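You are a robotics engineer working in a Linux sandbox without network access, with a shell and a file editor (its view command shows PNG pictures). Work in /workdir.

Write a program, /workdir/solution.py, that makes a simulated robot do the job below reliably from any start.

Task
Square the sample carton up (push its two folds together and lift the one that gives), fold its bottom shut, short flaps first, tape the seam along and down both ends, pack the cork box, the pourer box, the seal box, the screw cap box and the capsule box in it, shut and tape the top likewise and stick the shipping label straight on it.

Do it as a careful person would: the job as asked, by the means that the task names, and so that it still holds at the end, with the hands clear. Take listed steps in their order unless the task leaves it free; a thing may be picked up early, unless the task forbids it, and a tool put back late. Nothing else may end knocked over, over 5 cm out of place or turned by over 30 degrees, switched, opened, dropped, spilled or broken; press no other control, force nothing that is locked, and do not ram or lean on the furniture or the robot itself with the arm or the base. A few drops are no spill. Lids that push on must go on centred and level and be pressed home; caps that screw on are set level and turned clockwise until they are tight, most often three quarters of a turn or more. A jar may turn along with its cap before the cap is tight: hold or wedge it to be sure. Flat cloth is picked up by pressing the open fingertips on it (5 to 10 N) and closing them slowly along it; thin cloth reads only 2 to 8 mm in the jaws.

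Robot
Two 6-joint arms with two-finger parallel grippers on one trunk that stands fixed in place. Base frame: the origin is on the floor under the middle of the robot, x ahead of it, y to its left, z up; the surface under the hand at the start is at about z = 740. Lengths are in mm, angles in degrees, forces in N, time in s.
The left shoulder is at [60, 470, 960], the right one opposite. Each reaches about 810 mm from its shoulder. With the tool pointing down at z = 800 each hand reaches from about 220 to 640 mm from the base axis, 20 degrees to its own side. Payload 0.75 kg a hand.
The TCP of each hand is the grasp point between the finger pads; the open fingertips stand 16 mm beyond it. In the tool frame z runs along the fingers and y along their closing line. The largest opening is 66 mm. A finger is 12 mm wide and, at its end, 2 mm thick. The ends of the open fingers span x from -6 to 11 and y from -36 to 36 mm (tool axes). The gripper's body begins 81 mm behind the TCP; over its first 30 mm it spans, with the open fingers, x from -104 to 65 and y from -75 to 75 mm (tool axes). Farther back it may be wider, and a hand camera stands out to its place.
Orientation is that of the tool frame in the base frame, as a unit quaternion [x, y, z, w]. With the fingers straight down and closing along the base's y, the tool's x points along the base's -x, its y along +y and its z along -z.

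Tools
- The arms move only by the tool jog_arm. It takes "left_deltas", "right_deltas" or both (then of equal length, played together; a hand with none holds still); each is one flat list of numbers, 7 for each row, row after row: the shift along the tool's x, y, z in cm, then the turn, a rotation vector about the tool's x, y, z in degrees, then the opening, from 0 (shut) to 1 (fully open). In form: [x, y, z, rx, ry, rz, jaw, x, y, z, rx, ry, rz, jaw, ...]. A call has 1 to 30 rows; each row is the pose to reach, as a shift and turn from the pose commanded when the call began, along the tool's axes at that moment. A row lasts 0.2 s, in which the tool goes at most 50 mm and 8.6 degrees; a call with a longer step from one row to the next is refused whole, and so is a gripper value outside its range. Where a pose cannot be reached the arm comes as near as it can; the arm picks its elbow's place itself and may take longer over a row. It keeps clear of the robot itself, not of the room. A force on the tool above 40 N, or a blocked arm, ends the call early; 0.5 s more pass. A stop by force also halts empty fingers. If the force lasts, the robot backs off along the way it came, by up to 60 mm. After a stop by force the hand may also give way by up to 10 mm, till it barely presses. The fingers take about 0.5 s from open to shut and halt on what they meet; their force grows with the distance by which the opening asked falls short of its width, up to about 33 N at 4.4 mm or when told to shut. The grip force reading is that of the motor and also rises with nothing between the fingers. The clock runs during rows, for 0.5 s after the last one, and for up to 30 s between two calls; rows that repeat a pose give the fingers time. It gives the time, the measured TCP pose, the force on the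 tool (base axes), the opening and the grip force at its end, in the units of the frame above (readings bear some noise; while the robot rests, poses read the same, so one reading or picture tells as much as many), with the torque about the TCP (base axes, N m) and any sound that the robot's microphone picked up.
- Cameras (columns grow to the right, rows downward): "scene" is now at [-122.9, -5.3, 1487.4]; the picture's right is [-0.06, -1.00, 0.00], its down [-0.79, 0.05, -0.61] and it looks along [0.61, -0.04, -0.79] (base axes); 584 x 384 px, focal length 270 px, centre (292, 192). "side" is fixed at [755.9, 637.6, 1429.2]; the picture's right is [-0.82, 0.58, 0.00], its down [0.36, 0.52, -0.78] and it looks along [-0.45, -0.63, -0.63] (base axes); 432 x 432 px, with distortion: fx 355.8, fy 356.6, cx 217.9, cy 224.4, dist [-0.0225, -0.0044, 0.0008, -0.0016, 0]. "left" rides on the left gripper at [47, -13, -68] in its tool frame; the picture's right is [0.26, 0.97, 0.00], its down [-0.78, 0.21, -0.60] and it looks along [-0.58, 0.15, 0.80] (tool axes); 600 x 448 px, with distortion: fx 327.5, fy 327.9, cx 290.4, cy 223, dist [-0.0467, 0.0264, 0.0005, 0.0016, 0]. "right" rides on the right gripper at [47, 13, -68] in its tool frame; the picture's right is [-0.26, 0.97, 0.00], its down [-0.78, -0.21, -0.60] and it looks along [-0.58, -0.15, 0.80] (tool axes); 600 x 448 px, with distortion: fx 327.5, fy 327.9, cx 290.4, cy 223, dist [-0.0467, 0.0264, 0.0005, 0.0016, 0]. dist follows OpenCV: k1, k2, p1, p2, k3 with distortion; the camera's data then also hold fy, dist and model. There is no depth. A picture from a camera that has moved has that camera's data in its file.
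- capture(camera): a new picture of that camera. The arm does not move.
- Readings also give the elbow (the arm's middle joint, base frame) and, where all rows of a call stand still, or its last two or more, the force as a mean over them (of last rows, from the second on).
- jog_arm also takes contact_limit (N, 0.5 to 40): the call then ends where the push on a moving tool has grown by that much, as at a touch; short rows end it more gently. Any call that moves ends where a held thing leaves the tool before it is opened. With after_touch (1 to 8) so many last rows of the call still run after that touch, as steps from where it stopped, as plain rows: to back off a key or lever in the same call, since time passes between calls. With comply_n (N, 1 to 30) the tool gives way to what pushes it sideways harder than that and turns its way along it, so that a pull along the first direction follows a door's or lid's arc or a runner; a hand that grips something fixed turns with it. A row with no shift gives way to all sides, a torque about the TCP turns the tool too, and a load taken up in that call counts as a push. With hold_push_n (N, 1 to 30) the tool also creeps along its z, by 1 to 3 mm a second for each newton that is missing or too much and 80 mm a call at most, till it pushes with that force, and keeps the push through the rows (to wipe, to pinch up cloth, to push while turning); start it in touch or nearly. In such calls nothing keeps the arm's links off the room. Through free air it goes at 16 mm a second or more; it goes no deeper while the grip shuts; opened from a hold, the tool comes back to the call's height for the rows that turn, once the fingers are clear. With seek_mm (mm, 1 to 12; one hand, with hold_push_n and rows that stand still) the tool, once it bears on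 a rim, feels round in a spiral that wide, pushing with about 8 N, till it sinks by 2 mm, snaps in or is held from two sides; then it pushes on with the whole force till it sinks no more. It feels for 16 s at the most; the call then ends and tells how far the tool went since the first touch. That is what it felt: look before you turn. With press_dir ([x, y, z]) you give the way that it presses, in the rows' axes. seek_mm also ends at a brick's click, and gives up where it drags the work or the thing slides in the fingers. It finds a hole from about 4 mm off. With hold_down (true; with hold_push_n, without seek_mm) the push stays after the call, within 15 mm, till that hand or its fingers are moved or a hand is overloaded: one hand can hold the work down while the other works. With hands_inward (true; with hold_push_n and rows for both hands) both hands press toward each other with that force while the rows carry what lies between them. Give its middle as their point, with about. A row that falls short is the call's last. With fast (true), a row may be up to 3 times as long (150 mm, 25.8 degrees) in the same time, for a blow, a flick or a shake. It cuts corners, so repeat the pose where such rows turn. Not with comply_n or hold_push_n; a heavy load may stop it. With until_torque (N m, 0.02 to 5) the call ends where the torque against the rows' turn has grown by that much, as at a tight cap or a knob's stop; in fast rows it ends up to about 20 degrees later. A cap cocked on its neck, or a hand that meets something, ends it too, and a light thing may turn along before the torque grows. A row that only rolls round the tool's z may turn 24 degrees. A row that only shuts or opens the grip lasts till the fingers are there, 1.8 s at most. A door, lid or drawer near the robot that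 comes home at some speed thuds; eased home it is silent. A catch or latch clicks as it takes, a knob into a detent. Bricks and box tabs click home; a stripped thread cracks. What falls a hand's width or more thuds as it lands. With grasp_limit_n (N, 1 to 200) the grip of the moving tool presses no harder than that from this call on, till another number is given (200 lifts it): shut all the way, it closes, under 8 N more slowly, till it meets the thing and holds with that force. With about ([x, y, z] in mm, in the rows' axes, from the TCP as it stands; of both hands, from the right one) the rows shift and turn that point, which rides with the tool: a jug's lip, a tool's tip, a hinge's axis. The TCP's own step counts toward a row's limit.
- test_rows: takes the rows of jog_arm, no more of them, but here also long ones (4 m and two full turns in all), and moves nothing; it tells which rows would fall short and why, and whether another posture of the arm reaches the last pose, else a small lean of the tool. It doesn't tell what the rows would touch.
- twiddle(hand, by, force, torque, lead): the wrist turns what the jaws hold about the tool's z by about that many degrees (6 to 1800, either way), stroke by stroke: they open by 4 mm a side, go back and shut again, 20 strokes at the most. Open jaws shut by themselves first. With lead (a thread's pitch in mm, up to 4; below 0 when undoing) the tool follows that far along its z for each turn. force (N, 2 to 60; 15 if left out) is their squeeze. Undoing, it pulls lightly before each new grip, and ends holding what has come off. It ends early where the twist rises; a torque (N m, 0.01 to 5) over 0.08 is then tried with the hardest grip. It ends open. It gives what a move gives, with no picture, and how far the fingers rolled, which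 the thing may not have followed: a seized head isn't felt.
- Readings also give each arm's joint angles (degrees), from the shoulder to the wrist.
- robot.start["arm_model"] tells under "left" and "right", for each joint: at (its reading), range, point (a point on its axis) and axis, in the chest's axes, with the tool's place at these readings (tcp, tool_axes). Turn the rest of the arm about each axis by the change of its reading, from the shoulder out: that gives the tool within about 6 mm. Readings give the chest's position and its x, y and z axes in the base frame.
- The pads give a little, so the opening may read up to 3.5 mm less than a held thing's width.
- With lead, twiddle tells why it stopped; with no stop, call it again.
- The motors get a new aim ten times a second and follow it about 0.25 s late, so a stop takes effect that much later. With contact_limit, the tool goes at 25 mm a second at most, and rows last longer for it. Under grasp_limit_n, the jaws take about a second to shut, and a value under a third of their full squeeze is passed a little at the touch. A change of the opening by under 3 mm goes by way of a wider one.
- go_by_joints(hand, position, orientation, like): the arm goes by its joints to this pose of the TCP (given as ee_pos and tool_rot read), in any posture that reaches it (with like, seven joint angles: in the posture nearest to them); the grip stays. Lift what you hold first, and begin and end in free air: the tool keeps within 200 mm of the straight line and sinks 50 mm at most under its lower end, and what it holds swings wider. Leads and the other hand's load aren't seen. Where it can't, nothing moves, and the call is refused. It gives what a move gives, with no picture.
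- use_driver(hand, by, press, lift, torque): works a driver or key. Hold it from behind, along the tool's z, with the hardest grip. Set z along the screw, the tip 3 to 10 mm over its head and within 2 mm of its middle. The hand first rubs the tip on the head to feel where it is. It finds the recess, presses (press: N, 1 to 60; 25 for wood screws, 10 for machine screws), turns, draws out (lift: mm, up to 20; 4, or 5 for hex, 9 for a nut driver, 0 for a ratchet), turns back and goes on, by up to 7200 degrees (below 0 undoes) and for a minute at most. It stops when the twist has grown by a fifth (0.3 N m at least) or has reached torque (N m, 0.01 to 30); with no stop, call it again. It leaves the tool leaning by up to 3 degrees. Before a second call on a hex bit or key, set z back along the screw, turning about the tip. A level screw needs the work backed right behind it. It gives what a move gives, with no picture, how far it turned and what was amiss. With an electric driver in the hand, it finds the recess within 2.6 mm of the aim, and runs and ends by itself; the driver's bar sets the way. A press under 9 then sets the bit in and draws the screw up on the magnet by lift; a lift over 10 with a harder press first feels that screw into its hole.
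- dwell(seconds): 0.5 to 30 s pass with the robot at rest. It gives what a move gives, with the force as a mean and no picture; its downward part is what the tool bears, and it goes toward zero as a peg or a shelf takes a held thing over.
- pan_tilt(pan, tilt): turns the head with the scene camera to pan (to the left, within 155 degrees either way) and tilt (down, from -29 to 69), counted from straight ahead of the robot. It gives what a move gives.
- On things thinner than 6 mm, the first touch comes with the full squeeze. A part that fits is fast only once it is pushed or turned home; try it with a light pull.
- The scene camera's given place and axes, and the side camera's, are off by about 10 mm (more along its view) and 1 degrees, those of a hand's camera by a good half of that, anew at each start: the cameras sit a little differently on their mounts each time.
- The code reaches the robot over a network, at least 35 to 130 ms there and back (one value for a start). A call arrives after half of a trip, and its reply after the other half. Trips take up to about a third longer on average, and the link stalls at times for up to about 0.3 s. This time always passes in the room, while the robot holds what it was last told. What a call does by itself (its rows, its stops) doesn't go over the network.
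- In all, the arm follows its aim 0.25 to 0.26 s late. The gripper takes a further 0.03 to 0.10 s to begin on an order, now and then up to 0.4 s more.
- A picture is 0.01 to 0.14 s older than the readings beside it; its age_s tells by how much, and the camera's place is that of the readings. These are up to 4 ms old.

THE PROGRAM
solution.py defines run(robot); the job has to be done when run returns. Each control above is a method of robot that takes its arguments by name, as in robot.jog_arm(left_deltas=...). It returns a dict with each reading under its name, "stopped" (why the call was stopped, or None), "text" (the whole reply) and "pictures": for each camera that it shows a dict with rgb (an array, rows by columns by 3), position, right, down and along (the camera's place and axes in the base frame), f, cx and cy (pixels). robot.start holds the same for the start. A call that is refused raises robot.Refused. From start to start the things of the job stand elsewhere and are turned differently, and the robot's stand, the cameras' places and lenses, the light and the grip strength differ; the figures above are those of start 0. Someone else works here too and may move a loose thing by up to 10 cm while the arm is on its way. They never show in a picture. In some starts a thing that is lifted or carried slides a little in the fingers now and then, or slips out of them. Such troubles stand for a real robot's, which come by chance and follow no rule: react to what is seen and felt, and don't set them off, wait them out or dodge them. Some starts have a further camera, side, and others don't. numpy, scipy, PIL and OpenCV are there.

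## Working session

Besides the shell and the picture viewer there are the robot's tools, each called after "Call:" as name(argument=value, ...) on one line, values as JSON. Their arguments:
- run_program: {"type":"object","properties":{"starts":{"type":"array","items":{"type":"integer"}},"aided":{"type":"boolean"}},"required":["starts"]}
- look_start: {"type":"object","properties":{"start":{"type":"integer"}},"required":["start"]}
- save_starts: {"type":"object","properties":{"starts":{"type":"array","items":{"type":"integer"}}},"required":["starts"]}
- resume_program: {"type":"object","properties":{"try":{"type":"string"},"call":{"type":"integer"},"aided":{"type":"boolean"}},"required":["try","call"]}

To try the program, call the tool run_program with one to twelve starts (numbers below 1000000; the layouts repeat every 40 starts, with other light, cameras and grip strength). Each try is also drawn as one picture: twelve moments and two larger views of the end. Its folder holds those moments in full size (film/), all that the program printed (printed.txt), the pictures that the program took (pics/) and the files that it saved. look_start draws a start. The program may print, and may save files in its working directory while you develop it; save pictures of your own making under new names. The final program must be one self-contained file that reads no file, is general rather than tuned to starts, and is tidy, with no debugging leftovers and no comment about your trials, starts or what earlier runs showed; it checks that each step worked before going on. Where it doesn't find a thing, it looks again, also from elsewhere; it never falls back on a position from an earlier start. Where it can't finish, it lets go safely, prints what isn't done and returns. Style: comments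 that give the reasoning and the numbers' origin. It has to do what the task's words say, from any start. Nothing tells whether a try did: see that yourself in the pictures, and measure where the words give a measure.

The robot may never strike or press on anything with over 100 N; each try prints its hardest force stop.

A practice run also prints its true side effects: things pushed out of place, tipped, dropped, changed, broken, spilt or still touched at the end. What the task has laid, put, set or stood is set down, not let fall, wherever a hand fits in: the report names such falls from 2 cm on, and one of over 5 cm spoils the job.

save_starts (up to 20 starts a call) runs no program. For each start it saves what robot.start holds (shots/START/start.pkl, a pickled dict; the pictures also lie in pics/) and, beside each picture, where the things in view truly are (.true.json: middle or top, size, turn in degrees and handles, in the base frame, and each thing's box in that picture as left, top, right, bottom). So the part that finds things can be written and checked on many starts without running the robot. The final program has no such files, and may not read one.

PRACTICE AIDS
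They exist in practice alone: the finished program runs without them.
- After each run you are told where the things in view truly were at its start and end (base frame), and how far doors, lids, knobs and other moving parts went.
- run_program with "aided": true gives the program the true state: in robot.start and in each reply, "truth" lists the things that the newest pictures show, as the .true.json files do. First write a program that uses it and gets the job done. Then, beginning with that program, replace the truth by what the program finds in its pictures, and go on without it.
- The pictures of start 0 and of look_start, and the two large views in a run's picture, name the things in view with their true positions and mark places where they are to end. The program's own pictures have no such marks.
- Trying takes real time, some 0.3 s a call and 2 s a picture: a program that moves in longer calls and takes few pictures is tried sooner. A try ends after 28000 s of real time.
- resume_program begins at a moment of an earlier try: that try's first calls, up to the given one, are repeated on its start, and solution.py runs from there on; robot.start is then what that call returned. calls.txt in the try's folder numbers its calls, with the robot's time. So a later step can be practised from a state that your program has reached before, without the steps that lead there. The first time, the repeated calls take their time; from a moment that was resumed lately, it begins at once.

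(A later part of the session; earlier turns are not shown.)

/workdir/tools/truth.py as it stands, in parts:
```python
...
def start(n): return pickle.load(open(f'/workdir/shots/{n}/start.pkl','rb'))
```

View /workdir/tmp/m0.png

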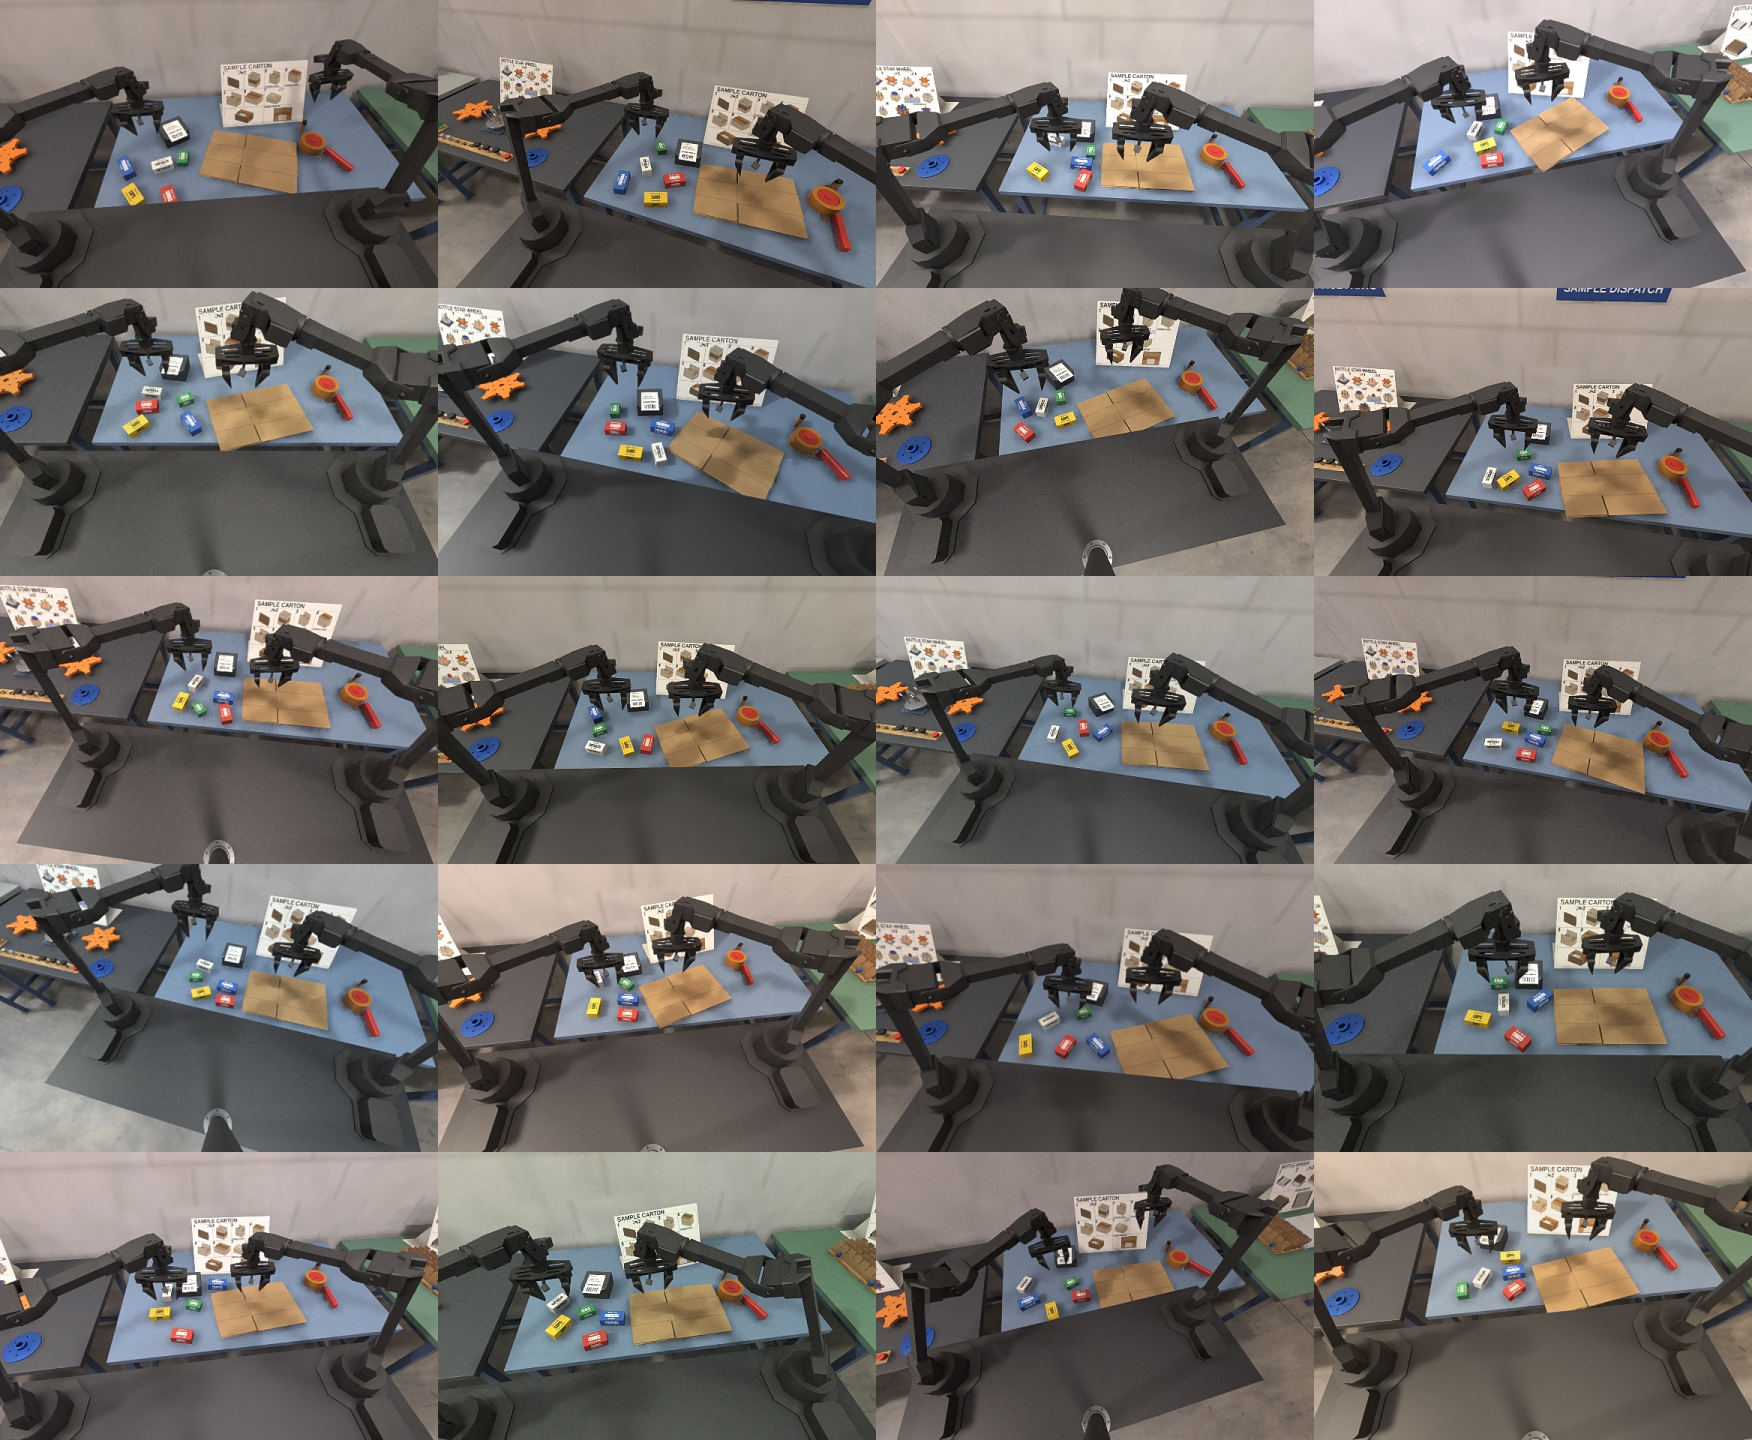

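View /workdir/tmp/m1.png

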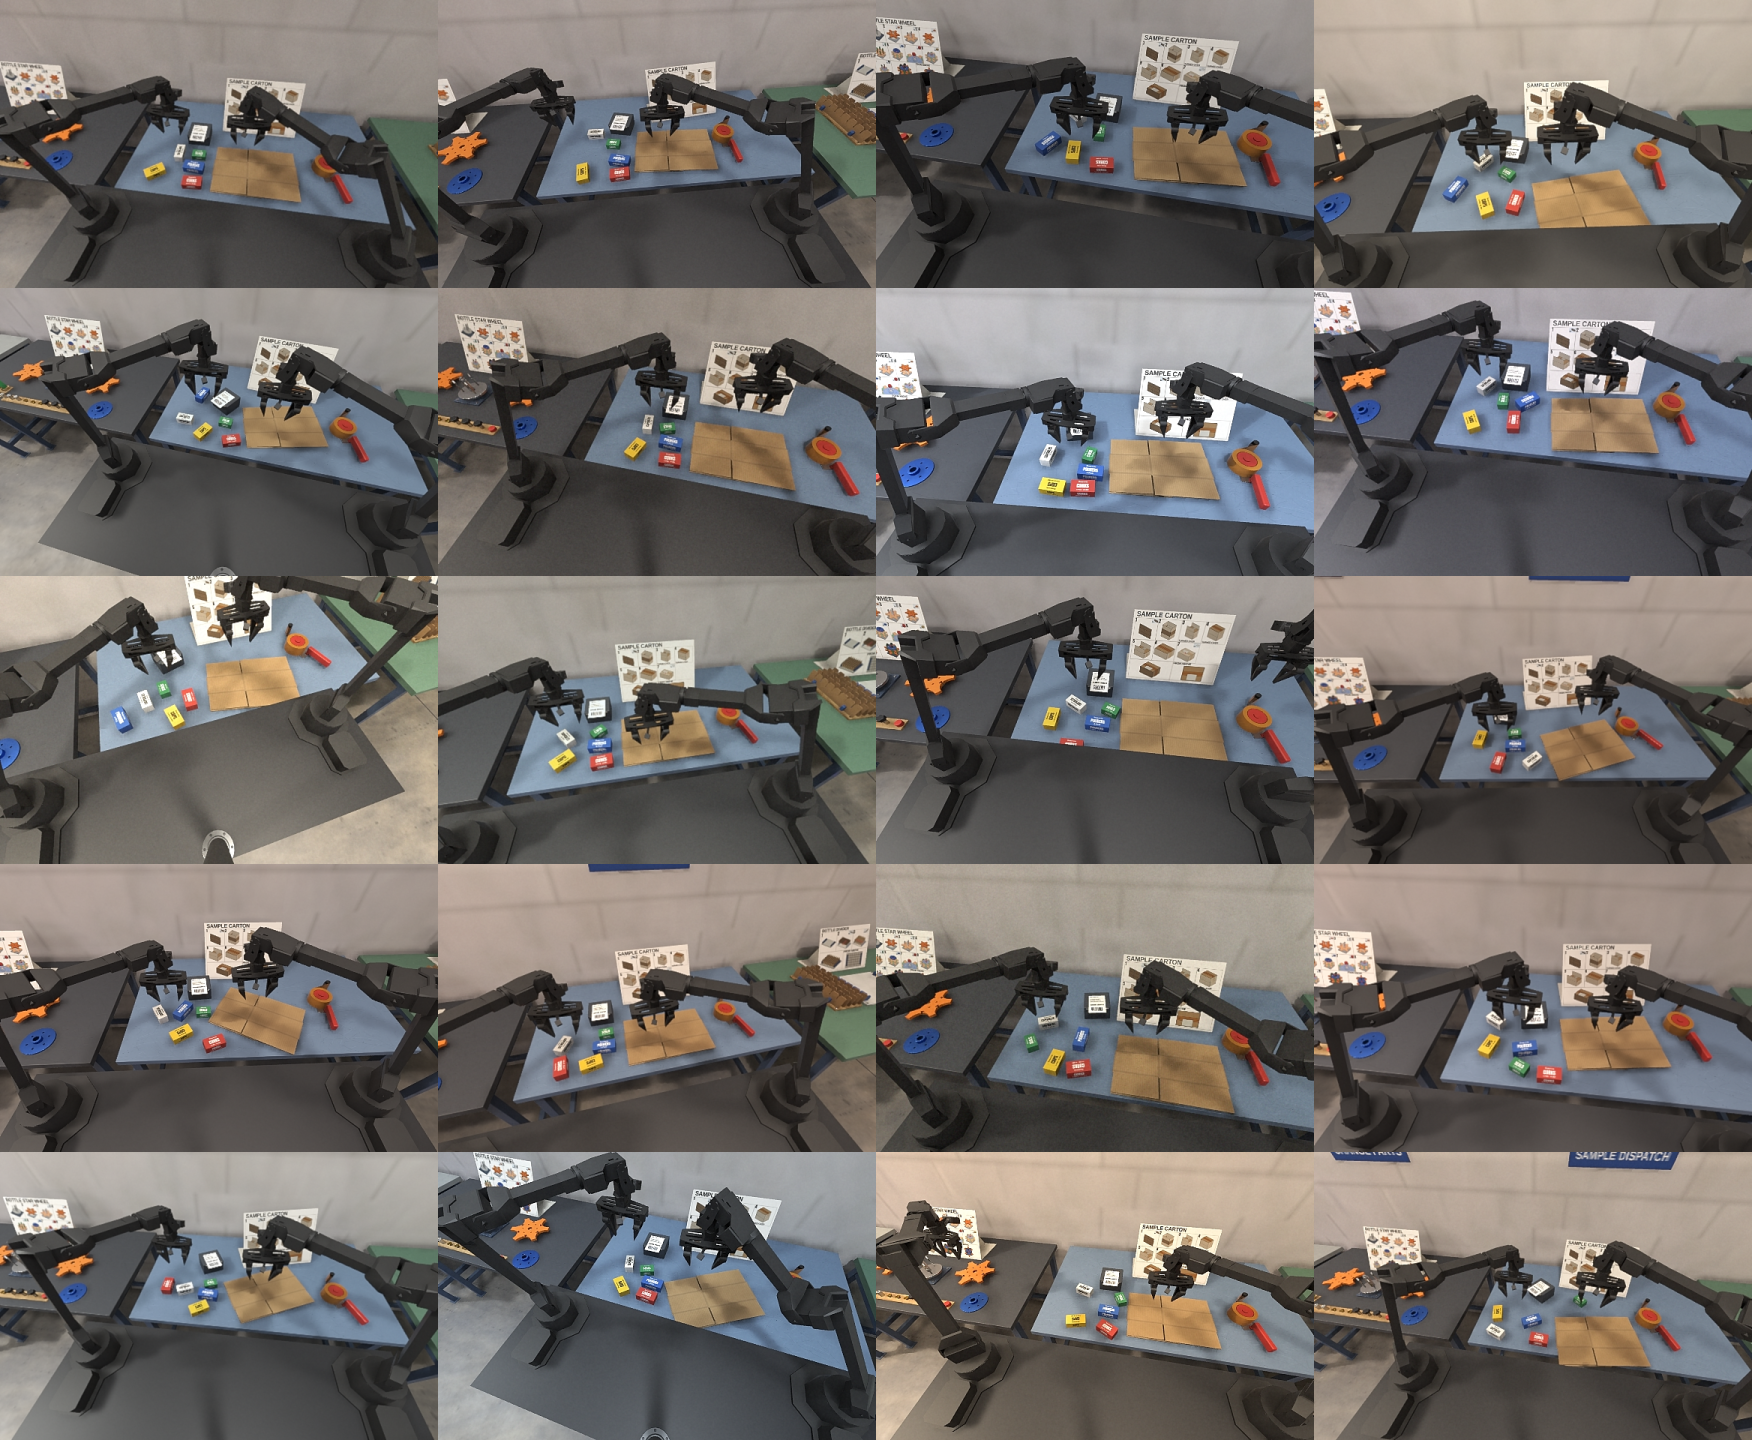

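```bash
cd /workdir; cat > solution.py <<'E'
import numpy as np, os, sys, time
from scipy.spatial.transform import Rotation as Rot
def tool(zdir, ydir):
    z=np.array(zdir,float); z/=np.linalg.norm(z); y=np.array(ydir,float); y-=z*(y@z); y/=np.linalg.norm(y)
    return np.column_stack([np.cross(y,z),y,z])
def run(robot):
    print(os.getcwd(), sys.version)
    print([a for a in dir(robot) if not a.startswith('_')])
    print(robot.start.keys())
    def go(h,p,R):
        t=time.time()
        try:
            r=robot.go_by_joints(hand=h,position=list(map(float,p)),orientation=Rot.from_matrix(R).as_quat().tolist())
            print(r['text'], time.time()-t)
        except robot.Refused as e: print('refused',e)
    r=robot.jog_arm(right_deltas=[0,0,-1,0,0,0,1]*3)
    print(r['text'], list(r['pictures']), list(r))
    print(robot.test_rows(right_deltas=[0,0,-10,0,0,0,1, 0,0,-60,0,0,0,1])['text'])
    go('right',[520,-280,960],tool([0.2,0.1,-1],[0,1,0]))
    r=robot.capture(camera='right'); print(r['text'])
    go('right',[430,-330,900],tool([0.5,0.15,-1],[0,1,0]))
    r=robot.capture(camera='right')
    go('right',[430,-530,900],tool([-0.2,0,-1],[0,1,0]))
    r=robot.capture(camera='right')
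    go('right',[480,-440,860],tool([0,0,-1],[0.5,1,0]))
    r=robot.capture(camera='right')
    go('right',[480,-390,830],tool([0,0,-1],[1,0.3,0]))
    r=robot.capture(camera='right')
    go('left',[500,130,900],tool([0,0,-1],[0,1,0]))
    r=robot.capture(camera='left')
    r=robot.pan_tilt(pan=-15,tilt=50); print(r['text'],list(r['pictures']))
    r=robot.dwell(seconds=0.5); print(r['text'])
    print(r.get('truth'))
E
```

```text
(no output)
```

Call:
run_program(starts=[0], aided=true)

```text
start 0: the program ran to its end; ended at 13 s after 16 calls; force stops 0; side effects: none; picture: runs/003_start0/film.png
truly, at the start (base frame, mm): sample carton middle [426.0, -107.0, 742.0], turned -108.0 degrees; cork box middle [229.0, 158.0, 759.0], turned 21.0 degrees; sample carton inside top [383.0, -93.0, 828.0], turned -108.0 degrees; pourer box middle [383.0, 354.0, 760.0], turned -151.0 degrees; seal box middle [417.0, 112.0, 757.0], turned 176.0 degrees; screw cap box middle [248.0, 298.0, 758.0], turned -143.0 degrees; capsule box middle [383.0, 199.0, 760.0], turned -72.0 degrees; shipping label middle [536.0, 148.0, 815.0], turned -63.0 degrees; red tape gun middle [417.0, -508.0, 769.0], turned 29.0 degrees; sample carton back top flap middle [463.0, -297.0, 752.0], turned to 0.0 degrees (shut 90.0, open 0.0); label feeder middle [559.0, 160.0, 777.0], turned -63.0 degrees; leaflet middle [709.0, -293.0, 873.0], turned -88.0 degrees; sample carton back wall middle [374.0, -269.0, 752.0], turned to 178.0 degrees (shut 90.0, open 0.0); sample carton left bottom flap middle [351.0, -46.0, 749.0], turned to 0.0 degrees (shut 90.0, open 0.0); sample carton left wall middle [437.0, -73.0, 749.0], turned to 2.0 degrees (shut 90.0, open 0.0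); sample carton front bottom flap middle [337.0, -78.0, 742.0], turned to 0.0 degrees (shut 90.0, open 0.0)
truly, at the end (base frame, mm): sample carton middle [426.0, -107.0, 742.0], turned -108.0 degrees; cork box middle [229.0, 158.0, 759.0], turned 21.0 degrees; sample carton inside top [383.0, -93.0, 828.0], turned -108.0 degrees; pourer box middle [383.0, 354.0, 760.0], turned -151.0 degrees; seal box middle [417.0, 112.0, 757.0], turned 176.0 degrees; screw cap box middle [248.0, 298.0, 758.0], turned -143.0 degrees; capsule box middle [383.0, 199.0, 760.0], turned -72.0 degrees; shipping label middle [536.0, 148.0, 815.0], turned -63.0 degrees; sample carton back top flap middle [463.0, -297.0, 752.0], turned to 0.0 degrees (shut 90.0, open 0.0); red tape gun middle [417.0, -508.0, 769.0], turned 29.0 degrees; label feeder middle [559.0, 160.0, 777.0], turned -63.0 degrees; sample carton back wall middle [374.0, -269.0, 752.0], turned to 178.0 degrees (shut 90.0, open 0.0); leaflet middle [709.0, -293.0, 873.0], turned -88.0 degrees; sample carton back bottom flap middle [285.0, -240.0, 752.0], turned to 0.0 degrees (shut 90.0, open 0.0); sample carton left wall middle [437.0, -73.0, 749.0], turned to 2.0 degrees (shut 90.0, open 0.0); sample carton front top flap middle [515.0, -135.0, 742.0], turned to 0.0 degrees (shut 90.0, open 0.0)
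truly, parts that move: sample carton back top flap turns from 90 (shut) to 0 (open) degrees: 0 at the start, 0 to 0 on the way, 0 at the end; sample carton back wall turns from 90 (shut) to 0 (open) degrees: 178 at the start, 178 to 178 on the way, 178 at the end; sample carton left bottom flap turns from 90 (shut) to 0 (open) degrees: 0 at the start, 0 to 0 on the way, 0 at the end; sample carton left wall turns from 90 (shut) to 0 (open) degrees: 2 at the start, 2 to 2 on the way, 2 at the end; sample carton front bottom flap turns from 90 (shut) to 0 (open) degrees: 0 at the start, 0 to 0 on the way, 0 at the end; sample carton front top flap turns from 90 (shut) to 0 (open) degrees: 0 at the start, 0 to 0 on the way, 0 at the end; sample carton left top flap turns from 90 (shut) to 0 (open) degrees: 0 at the start, 0 to 0 on the way, 0 at the end; sample carton back bottom flap turns from 90 (shut) to 0 (open) degrees: 0 at the start, 0 to 0 on the way, 0 at the end
40.0, 743.0]}, {'name': 'cork box', 'centre': [229.0, 158.0, 759.0], 'size': [90.0, 50.0, 38.0], 'yaw': 21.0, 'tilt': 0, 'foot_top_z': [740.0, 778.0]}, {'name': 'sample carton inside', 'top': [383.0, -93.0, 828.0], 'size': [228.0, 158.0], 'yaw': -108.0}, {'name': 'pourer box', 'centre': [383.0, 354.0, 760.0], 'size': [100.0, 48.0, 40.0], 'yaw': -151.0, 'tilt': 0, 'foot_top_z': [740.0, 780.0]}, {'name': 'seal box', 'centre': [417.0, 112.0, 757.0], 'size': [70.0, 45.0, 34.0], 'yaw': 176.0, 'tilt': 0, 'foot_top_z': [740.0, 774.0]}, {'name': 'screw cap box', 'centre': [248.0, 298.0, 758.0], 'size': [92.0, 50.0, 36.0], 'yaw': -143.0, 'tilt': 0, 'foot_top_z': [740.0, 776.0]}, {'name': 'capsule box', 'centre': [383.0, 199.0, 760.0], 'size': [85.0, 42.0, 40.0], 'yaw': -72.0, 'tilt': 0, 'foot_top_z': [740.0, 780.0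]}, {'name': 'shipping label', 'centre': [536.0, 148.0, 815.0], 'size': [76.0, 114.0, 0.0], 'yaw': -63.0, 'tilt': 0, 'foot_top_z': [814.0, 816.0]}, {'name': 'sample carton back top flap', 'centre': [463.0, -297.0, 752.0], 'handles': [[497.0, -308.0, 752.0]], 'moves': 'turns', 'axis': [0.31, 0.95, 0.0], 'pivot': [422.0, -284.0, 752.0], 'now': 0.0, 'shut_open': [90.0, 0.0]}, {'name': 'red tape gun', 'centre': [417.0, -508.0, 769.0], 'size': [307.0, 125.0, 58.0], 'yaw': 29.0, 'tilt': 0, 'foot_top_z': [740.0, 798.0], 'handles': [[344.0, -568.0, 769.0]]}, {'name': 'label feeder', 'centre': [559.0, 160.0, 777.0], 'size': [120.0, 118.0, 75.0], 'yaw': -63.0, 'tilt': 0, 'foot_top_z': [740.0, 815.0]}, {'name': 'sample carton back wall', 'centre': [374.0, -269.0, 752.0], 'moves': 'turns', 'axis': [-0.95, 0.31, 0.0], 'pivot': [337.0, -383.0, 750.0], 'now': 178.0, 'shut_open': [90.0, 0.0]}, {'name': 'leaflet', 'centre': [709.0, -293.0, 873.0], 'size': [420.0, 193.0, 265.0], 'yaw': -88.0, 'tilt': 0, 'foot_top_z': [740.0, 1005.0]}, {'name': 'sample carton back bottom flap', 'centre': [285.0, -240.0, 752.0], 'handles': [[240.0, -267.0, 752.0]], 'moves': 'turns', 'axis': [-0.31, -0.95, 0.0], 'pivot': [326.0, -253.0, 752.0], 'now': 0.0, 'shut_open': [90.0, 0.0]}, {'name': 'sample carton left wall', 'centre': [437.0, -73.0, 749.0], 'moves': 'turns', 'axis': [-0.95, 0.31, 0.0], 'pivot': [411.0, -154.0, 750.0], 'now': 2.0, 'shut_open': [90.0, 0.0]}, {'name': 'sample carton front top flap', 'centre': [515.0, -135.0, 742.0], 'handles': [[548.0, -146.0, 742.0]], 'moves': 'turns', 'axis': [-0.31, -0.95, 0.0], 'pivot': [474.0, -122.0, 742.0], 'now': 0.0, 'shut_open': [90.0, 0.0]}]
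```

```bash
cd /workdir; find runs -type f | head -60; cut -c1-400 runs/003_start0/printed.txt | grep -v -E "^(chest|head|left_(force|wrist|open|grip|elbow)|right_(wrist|open|grip|elbow))" | head -80; cut -c1-200 runs/003_start0/calls.txt
```

```text
runs/003_start0/film/05_6s.png
runs/003_start0/film/01_0s.png
runs/003_start0/film/03_6s.png
runs/003_start0/film/08_12s.png
runs/003_start0/film/09_12s.png
runs/003_start0/film/06_12s.png
runs/003_start0/film/02_6s.png
runs/003_start0/film/04_6s.png
runs/003_start0/film/07_12s.png
runs/003_start0/film/00_0s.png
runs/003_start0/film/10_13s.png
runs/003_start0/film/11_13s.png
runs/003_start0/calls.txt
runs/003_start0/solution.py
runs/003_start0/printed.txt
runs/003_start0/pics/004_right.png
runs/003_start0/pics/011_right.json
runs/003_start0/pics/004_right.json
runs/003_start0/pics/000_scene.png
runs/003_start0/pics/000_left.json
runs/003_start0/pics/000_left.png
runs/003_start0/pics/000_scene.json
runs/003_start0/pics/013_right.json
runs/003_start0/pics/015_left.png
runs/003_start0/pics/011_right.png
runs/003_start0/pics/009_right.json
runs/003_start0/pics/000_right.png
runs/003_start0/pics/009_right.png
runs/003_start0/pics/015_left.json
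runs/003_start0/pics/006_right.json
runs/003_start0/pics/000_side.json
runs/003_start0/pics/006_right.png
runs/003_start0/pics/013_right.png
runs/003_start0/pics/000_right.json
runs/003_start0/pics/000_side.png
runs/003_start0/film.png
/workdir/runs/003_start0 3.13.15 (main, Aug  5 2026, 12:25:43) [GCC 15.3.0]
['Refused', 'start']
dict_keys(['stopped', 'text', 't', 'left_ee_pos', 'left_tool_rot', 'left_force', 'left_wrist_torque', 'left_opening', 'left_gripper_force', 'left_joint angles', 'left_elbow', 'right_ee_pos', 'right_tool_rot', 'right_force', 'right_wrist_torque', 'right_opening', 'right_gripper_force', 'right_joint angles', 'right_elbow', 'chest position', 'chest axes', 'head pan, tilt', 'truth', 'pictures', 'arm_m
t: 1.2
left_ee_pos: [366.3, 201.0, 997.4]
left_tool_rot: [0.001, 1.0, 0.006, -0.004]
left_mean force: [0.6, -0.21, 0.17]
left_joint angles: [41.3, 10.7, 0.0, 88.2, -0.1, 82.0, 41.2]
right_ee_pos: [499.2, -468.9, 1000.4]
right_tool_rot: [0.0, 1.0, -0.001, -0.01]
right_force: [-6.8, 0.6, -3.4]
right_mean force: [-5.65, 0.06, -3.04]
right_joint angles: [0.2, 17.1, 0.0, 78.5, -0.1, 85.7, 0.1]
right joints allow a turn about the tool's z of: [170.0, -170.0]
right hand would fall short: row 2 (row 2: joint 5 at its end (1 is at the shoulder); short by 437.0 mm and 0.0 degrees; no clear posture reaches the last pose from here)
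t: 2.4
left_ee_pos: [366.3, 201.0, 997.4]
left_tool_rot: [0.001, 1.0, 0.006, -0.004]
left_joint angles: [41.3, 10.7, 0.0, 88.2, -0.1, 82.0, 41.2]
right_ee_pos: [517.9, -278.9, 956.5]
right_tool_rot: [-0.01, 0.995, 0.045, 0.094]
right_force: [0.1, 0.5, 2.5]
right_joint angles: [22.3, 20.9, 0.0, 82.1, 0.9, 65.2, 20.9]
taken
t: 4.1
left_ee_pos: [366.2, 200.9, 997.4]
left_tool_rot: [0.001, 1.0, 0.006, -0.004]
left_joint angles: [41.4, 10.7, 0.0, 88.2, -0.1, 82.0, 41.2]
right_ee_pos: [427.5, -330.1, 890.2]
right_tool_rot: [-0.013, 0.975, 0.061, 0.214]
right_force: [7.0, 2.8, -2.2]
right_joint angles: [22.0, 2.4, 0.0, 126.2, -5.2, 25.9, 24.5]
t: 5.9
left_ee_pos: [366.2, 200.9, 997.4]
left_tool_rot: [0.001, 1.0, 0.006, -0.004]
left_joint angles: [41.4, 10.7, 0.0, 88.2, -0.2, 82.0, 41.2]
right_ee_pos: [426.8, -529.0, 895.5]
right_tool_rot: [0.001, 0.995, -0.002, -0.102]
right_force: [-7.5, 0.3, 0.4]
right_joint angles: [-8.1, 17.1, 0.0, 100.3, -1.9, 74.2, -7.4]
t: 7.2
left_ee_pos: [366.2, 200.9, 997.3]
left_tool_rot: [0.001, 1.0, 0.006, -0.004]
left_joint angles: [41.4, 10.7, 0.0, 88.2, -0.2, 82.0, 41.2]
right_ee_pos: [476.3, -441.0, 856.6]
right_tool_rot: [0.228, 0.974, -0.004, -0.008]
right_force: [-3.3, -0.8, 2.3]
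right_joint angles: [4.1, 21.9, 0.0, 100.3, -0.1, 58.8, 30.4]
t: 8.7
left_ee_pos: [366.2, 200.9, 997.3]
left_tool_rot: [0.001, 1.0, 0.006, -0.004]
left_joint angles: [41.4, 10.7, 0.0, 88.2, -0.2, 82.0, 41.2]
right_ee_pos: [475.0, -391.7, 825.5]
right_tool_rot: [0.595, 0.803, -0.008, -0.007]
right_force: [-5.1, -1.2, 1.1]
right_joint angles: [10.7, 26.0, 0.0, 100.4, 0.0, 54.7, 83.8]
t: 10.3
left_ee_pos: [496.6, 131.7, 892.0]
left_tool_rot: [0.001, 1.0, 0.007, -0.006]
left_joint angles: [37.8, 46.2, 0.0, 50.1, -0.2, 84.7, 37.7]
right_ee_pos: [475.2, -391.5, 825.5]
right_tool_rot: [0.595, 0.803, -0.007, -0.006]
right_force: [-4.5, -1.3, 1.8]
right_joint angles: [10.7, 26.0, 0.0, 100.4, 0.0, 54.7, 83.8]
t: 11.6
left_ee_pos: [497.4, 131.3, 892.0]
left_tool_rot: [0.001, 1.0, 0.006, -0.005]
left_joint angles: [37.8, 46.4, 0.0, 49.8, -0.2, 84.8, 37.7]
right_ee_pos: [475.4, -391.4, 825.4]
right_tool_rot: [0.595, 0.803, -0.007, -0.006]
right_force: [-4.8, -2.3, 3.0]
right_joint angles: [10.7, 26.1, 0.0, 100.4, 0.0, 54.7, 83.8]
t: 12.7
left_ee_pos: [497.5, 131.2, 892.0]
left_tool_rot: [0.001, 1.0, 0.006, -0.005]
left_mean force: [-10.71, 8.19, -0.81]
left_joint angles: [37.8, 46.4, 0.0, 49.8, -0.2, 84.8, 37.7]
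right_ee_pos: [475.5, -391.3, 825.4]
right_tool_rot: [0.595, 0.803, -0.007, -0.006]
right_force: [-4.0, -2.2, 2.3]
1 1.2 s jog_arm
2 1.2 s test_rows
3 2.4 s go_by_joints
4 2.5 s capture
5 4.1 s go_by_joints
6 4.2 s capture
7 5.9 s go_by_joints
8 6.0 s capture
9 7.2 s go_by_joints
10 7.3 s capture
11 8.7 s go_by_joints
12 8.8 s capture
13 10.3 s go_by_joints
14 10.4 s capture
15 11.6 s pan_tilt
16 12.7 s dwell
```

```bash
cd /workdir; cat > tools/mont.py <<'E'
import sys, cv2, numpy as np
# mont.py out cols scale files...
out,cols,s=sys.argv[1],int(sys.argv[2]),float(sys.argv[3]); fs=sys.argv[4:]
ims=[]
for f in fs:
    im=cv2.imread(f); im=cv2.resize(im,None,fx=s,fy=s,interpolation=cv2.INTER_AREA if s<1 else cv2.INTER_CUBIC)
    cv2.putText(im,f.split('/')[-1][:-4],(4,14),0,0.5,(0,255,255),1); ims.append(im)
h=max(i.shape[0] for i in ims); w=max(i.shape[1] for i in ims)
rows=(len(ims)+cols-1)//cols
M=np.zeros((rows*h,cols*w,3),np.uint8)
for k,i in enumerate(ims): M[k//cols*h:k//cols*h+i.shape[0],k%cols*w:k%cols*w+i.shape[1]]=i
cv2.imwrite(out,M)
E
P=runs/003_start0/pics; python3 tools/mont.py tmp/a.png 3 1 $P/004* $P/006*.png $P/009*.png $P/011*.png $P/013*.png $P/015*.png 2>/dev/null || python3 tools/mont.py tmp/a.png 3 1 $P/004*.png $P/006*.png $P/009*.png $P/011*.png $P/013*.png $P/015*.png
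```

```text
(no output)
```

View /workdir/tmp/a.png

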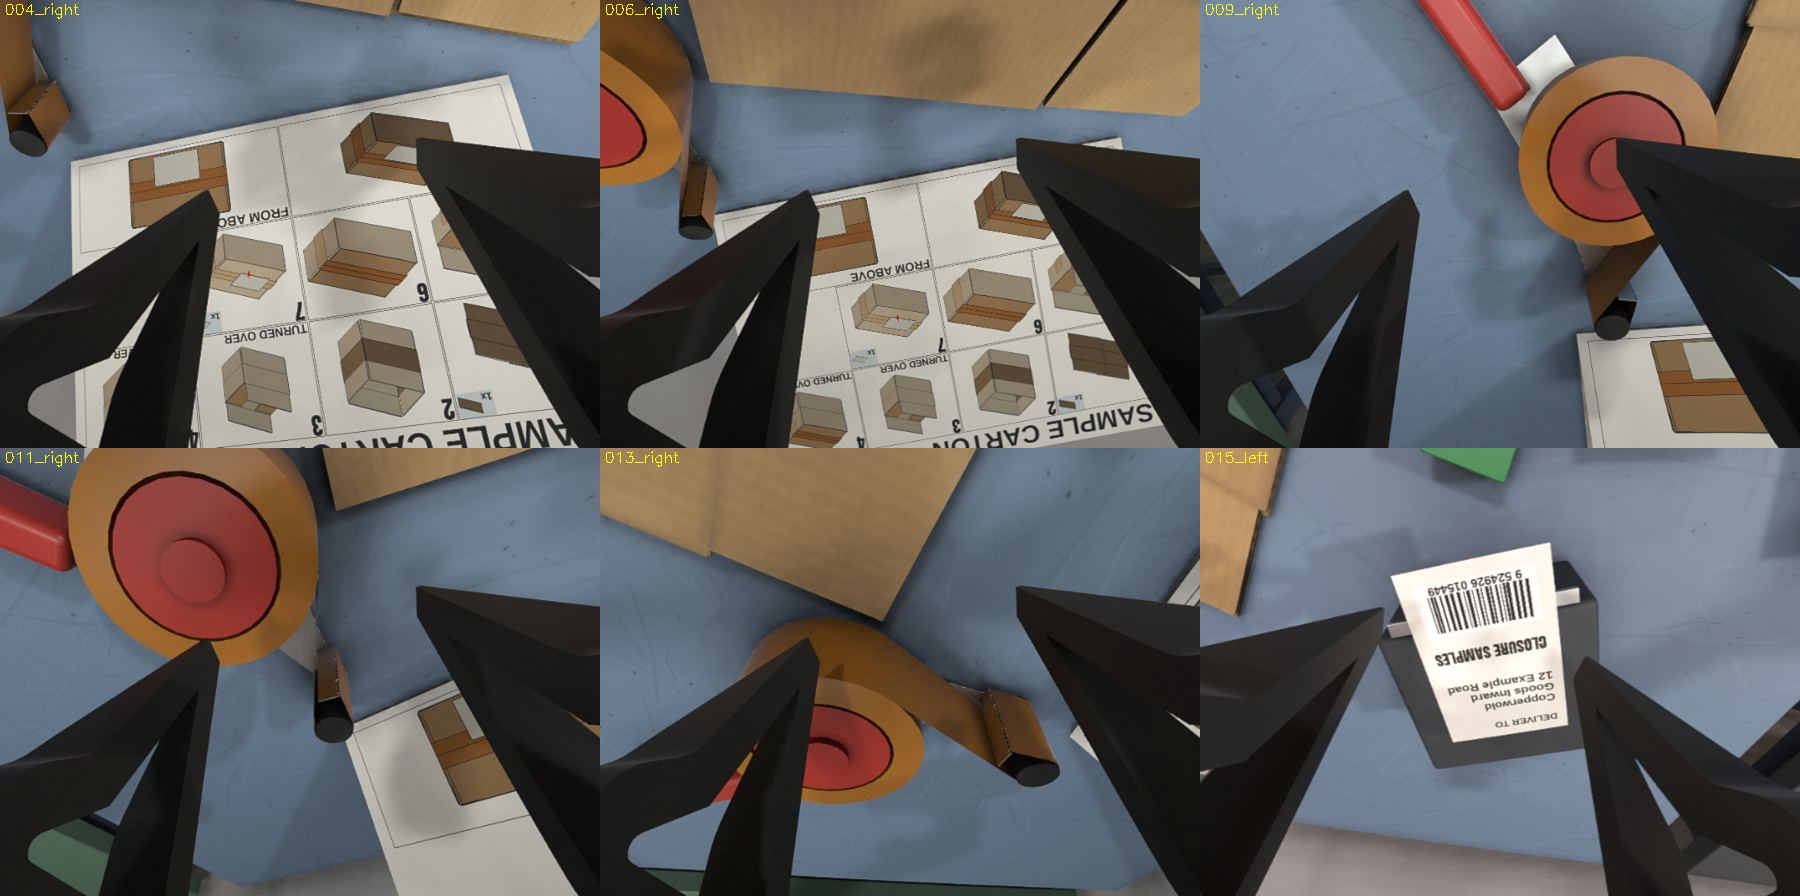

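View /workdir/runs/003_start0/film.png

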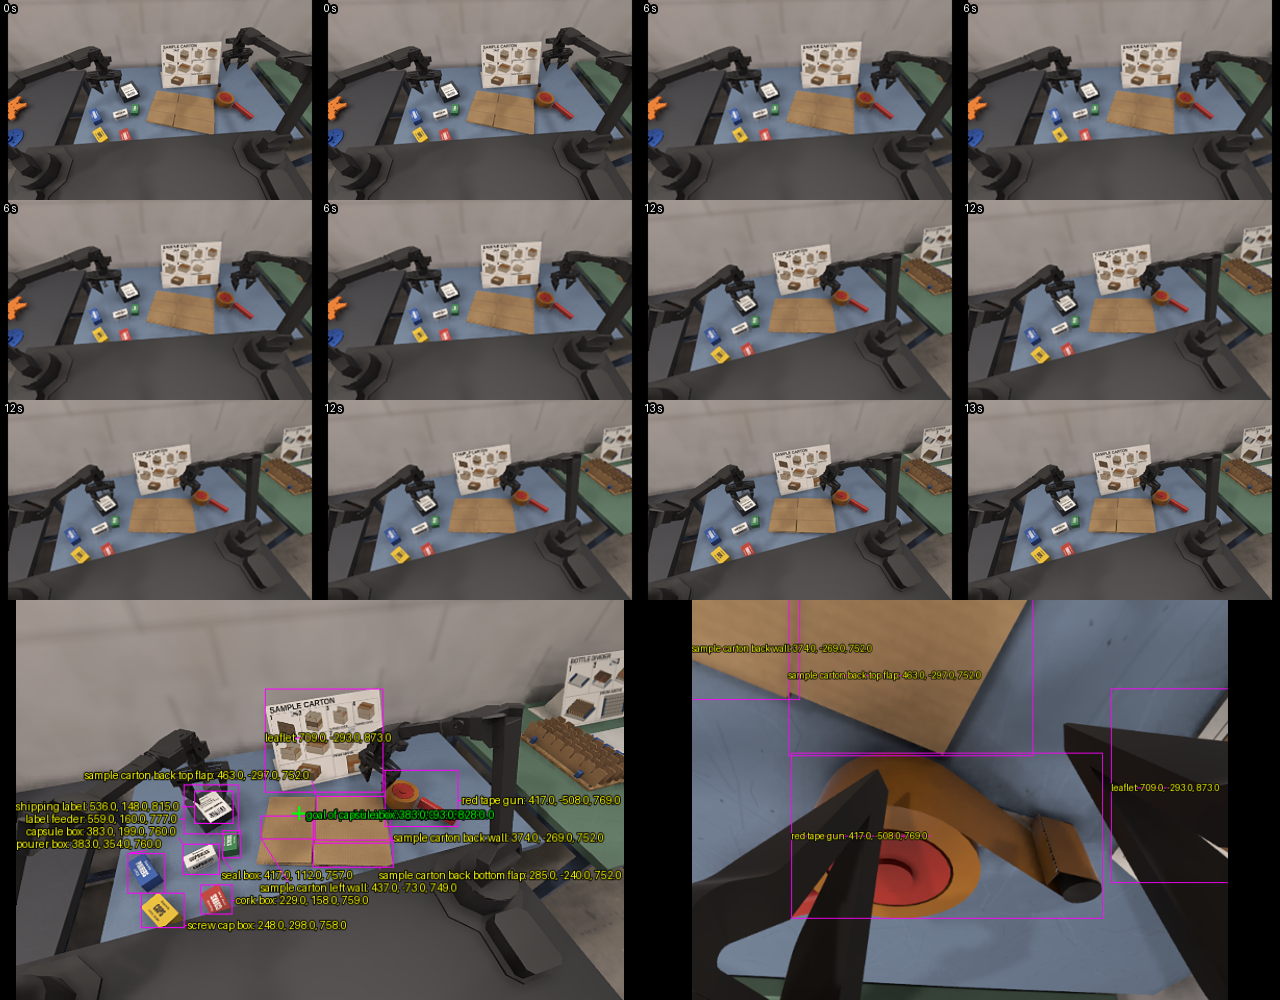

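```bash
cd /workdir; P=runs/003_start0/pics; python3 - <<'E'
import cv2, numpy as np
P='runs/003_start0/pics/'
a=cv2.imread(P+'004_right.png')[80:448,60:540][::-1,::-1]
cv2.imwrite('tmp/a.png',cv2.resize(a,None,fx=3,fy=3,interpolation=cv2.INTER_CUBIC))
b=[cv2.imread(P+'013_right.png')[190:360,300:470],cv2.imread(P+'011_right.png')[130:300,230:400],cv2.imread(P+'009_right.png')[190:360,330:500],cv2.imread(P+'004_right.png')[0:170,0:170]]
cv2.imwrite('tmp/b.png',cv2.resize(np.hstack(b),None,fx=2.6,fy=2.6,interpolation=cv2.INTER_CUBIC))
E
```

```text
(no output)
```

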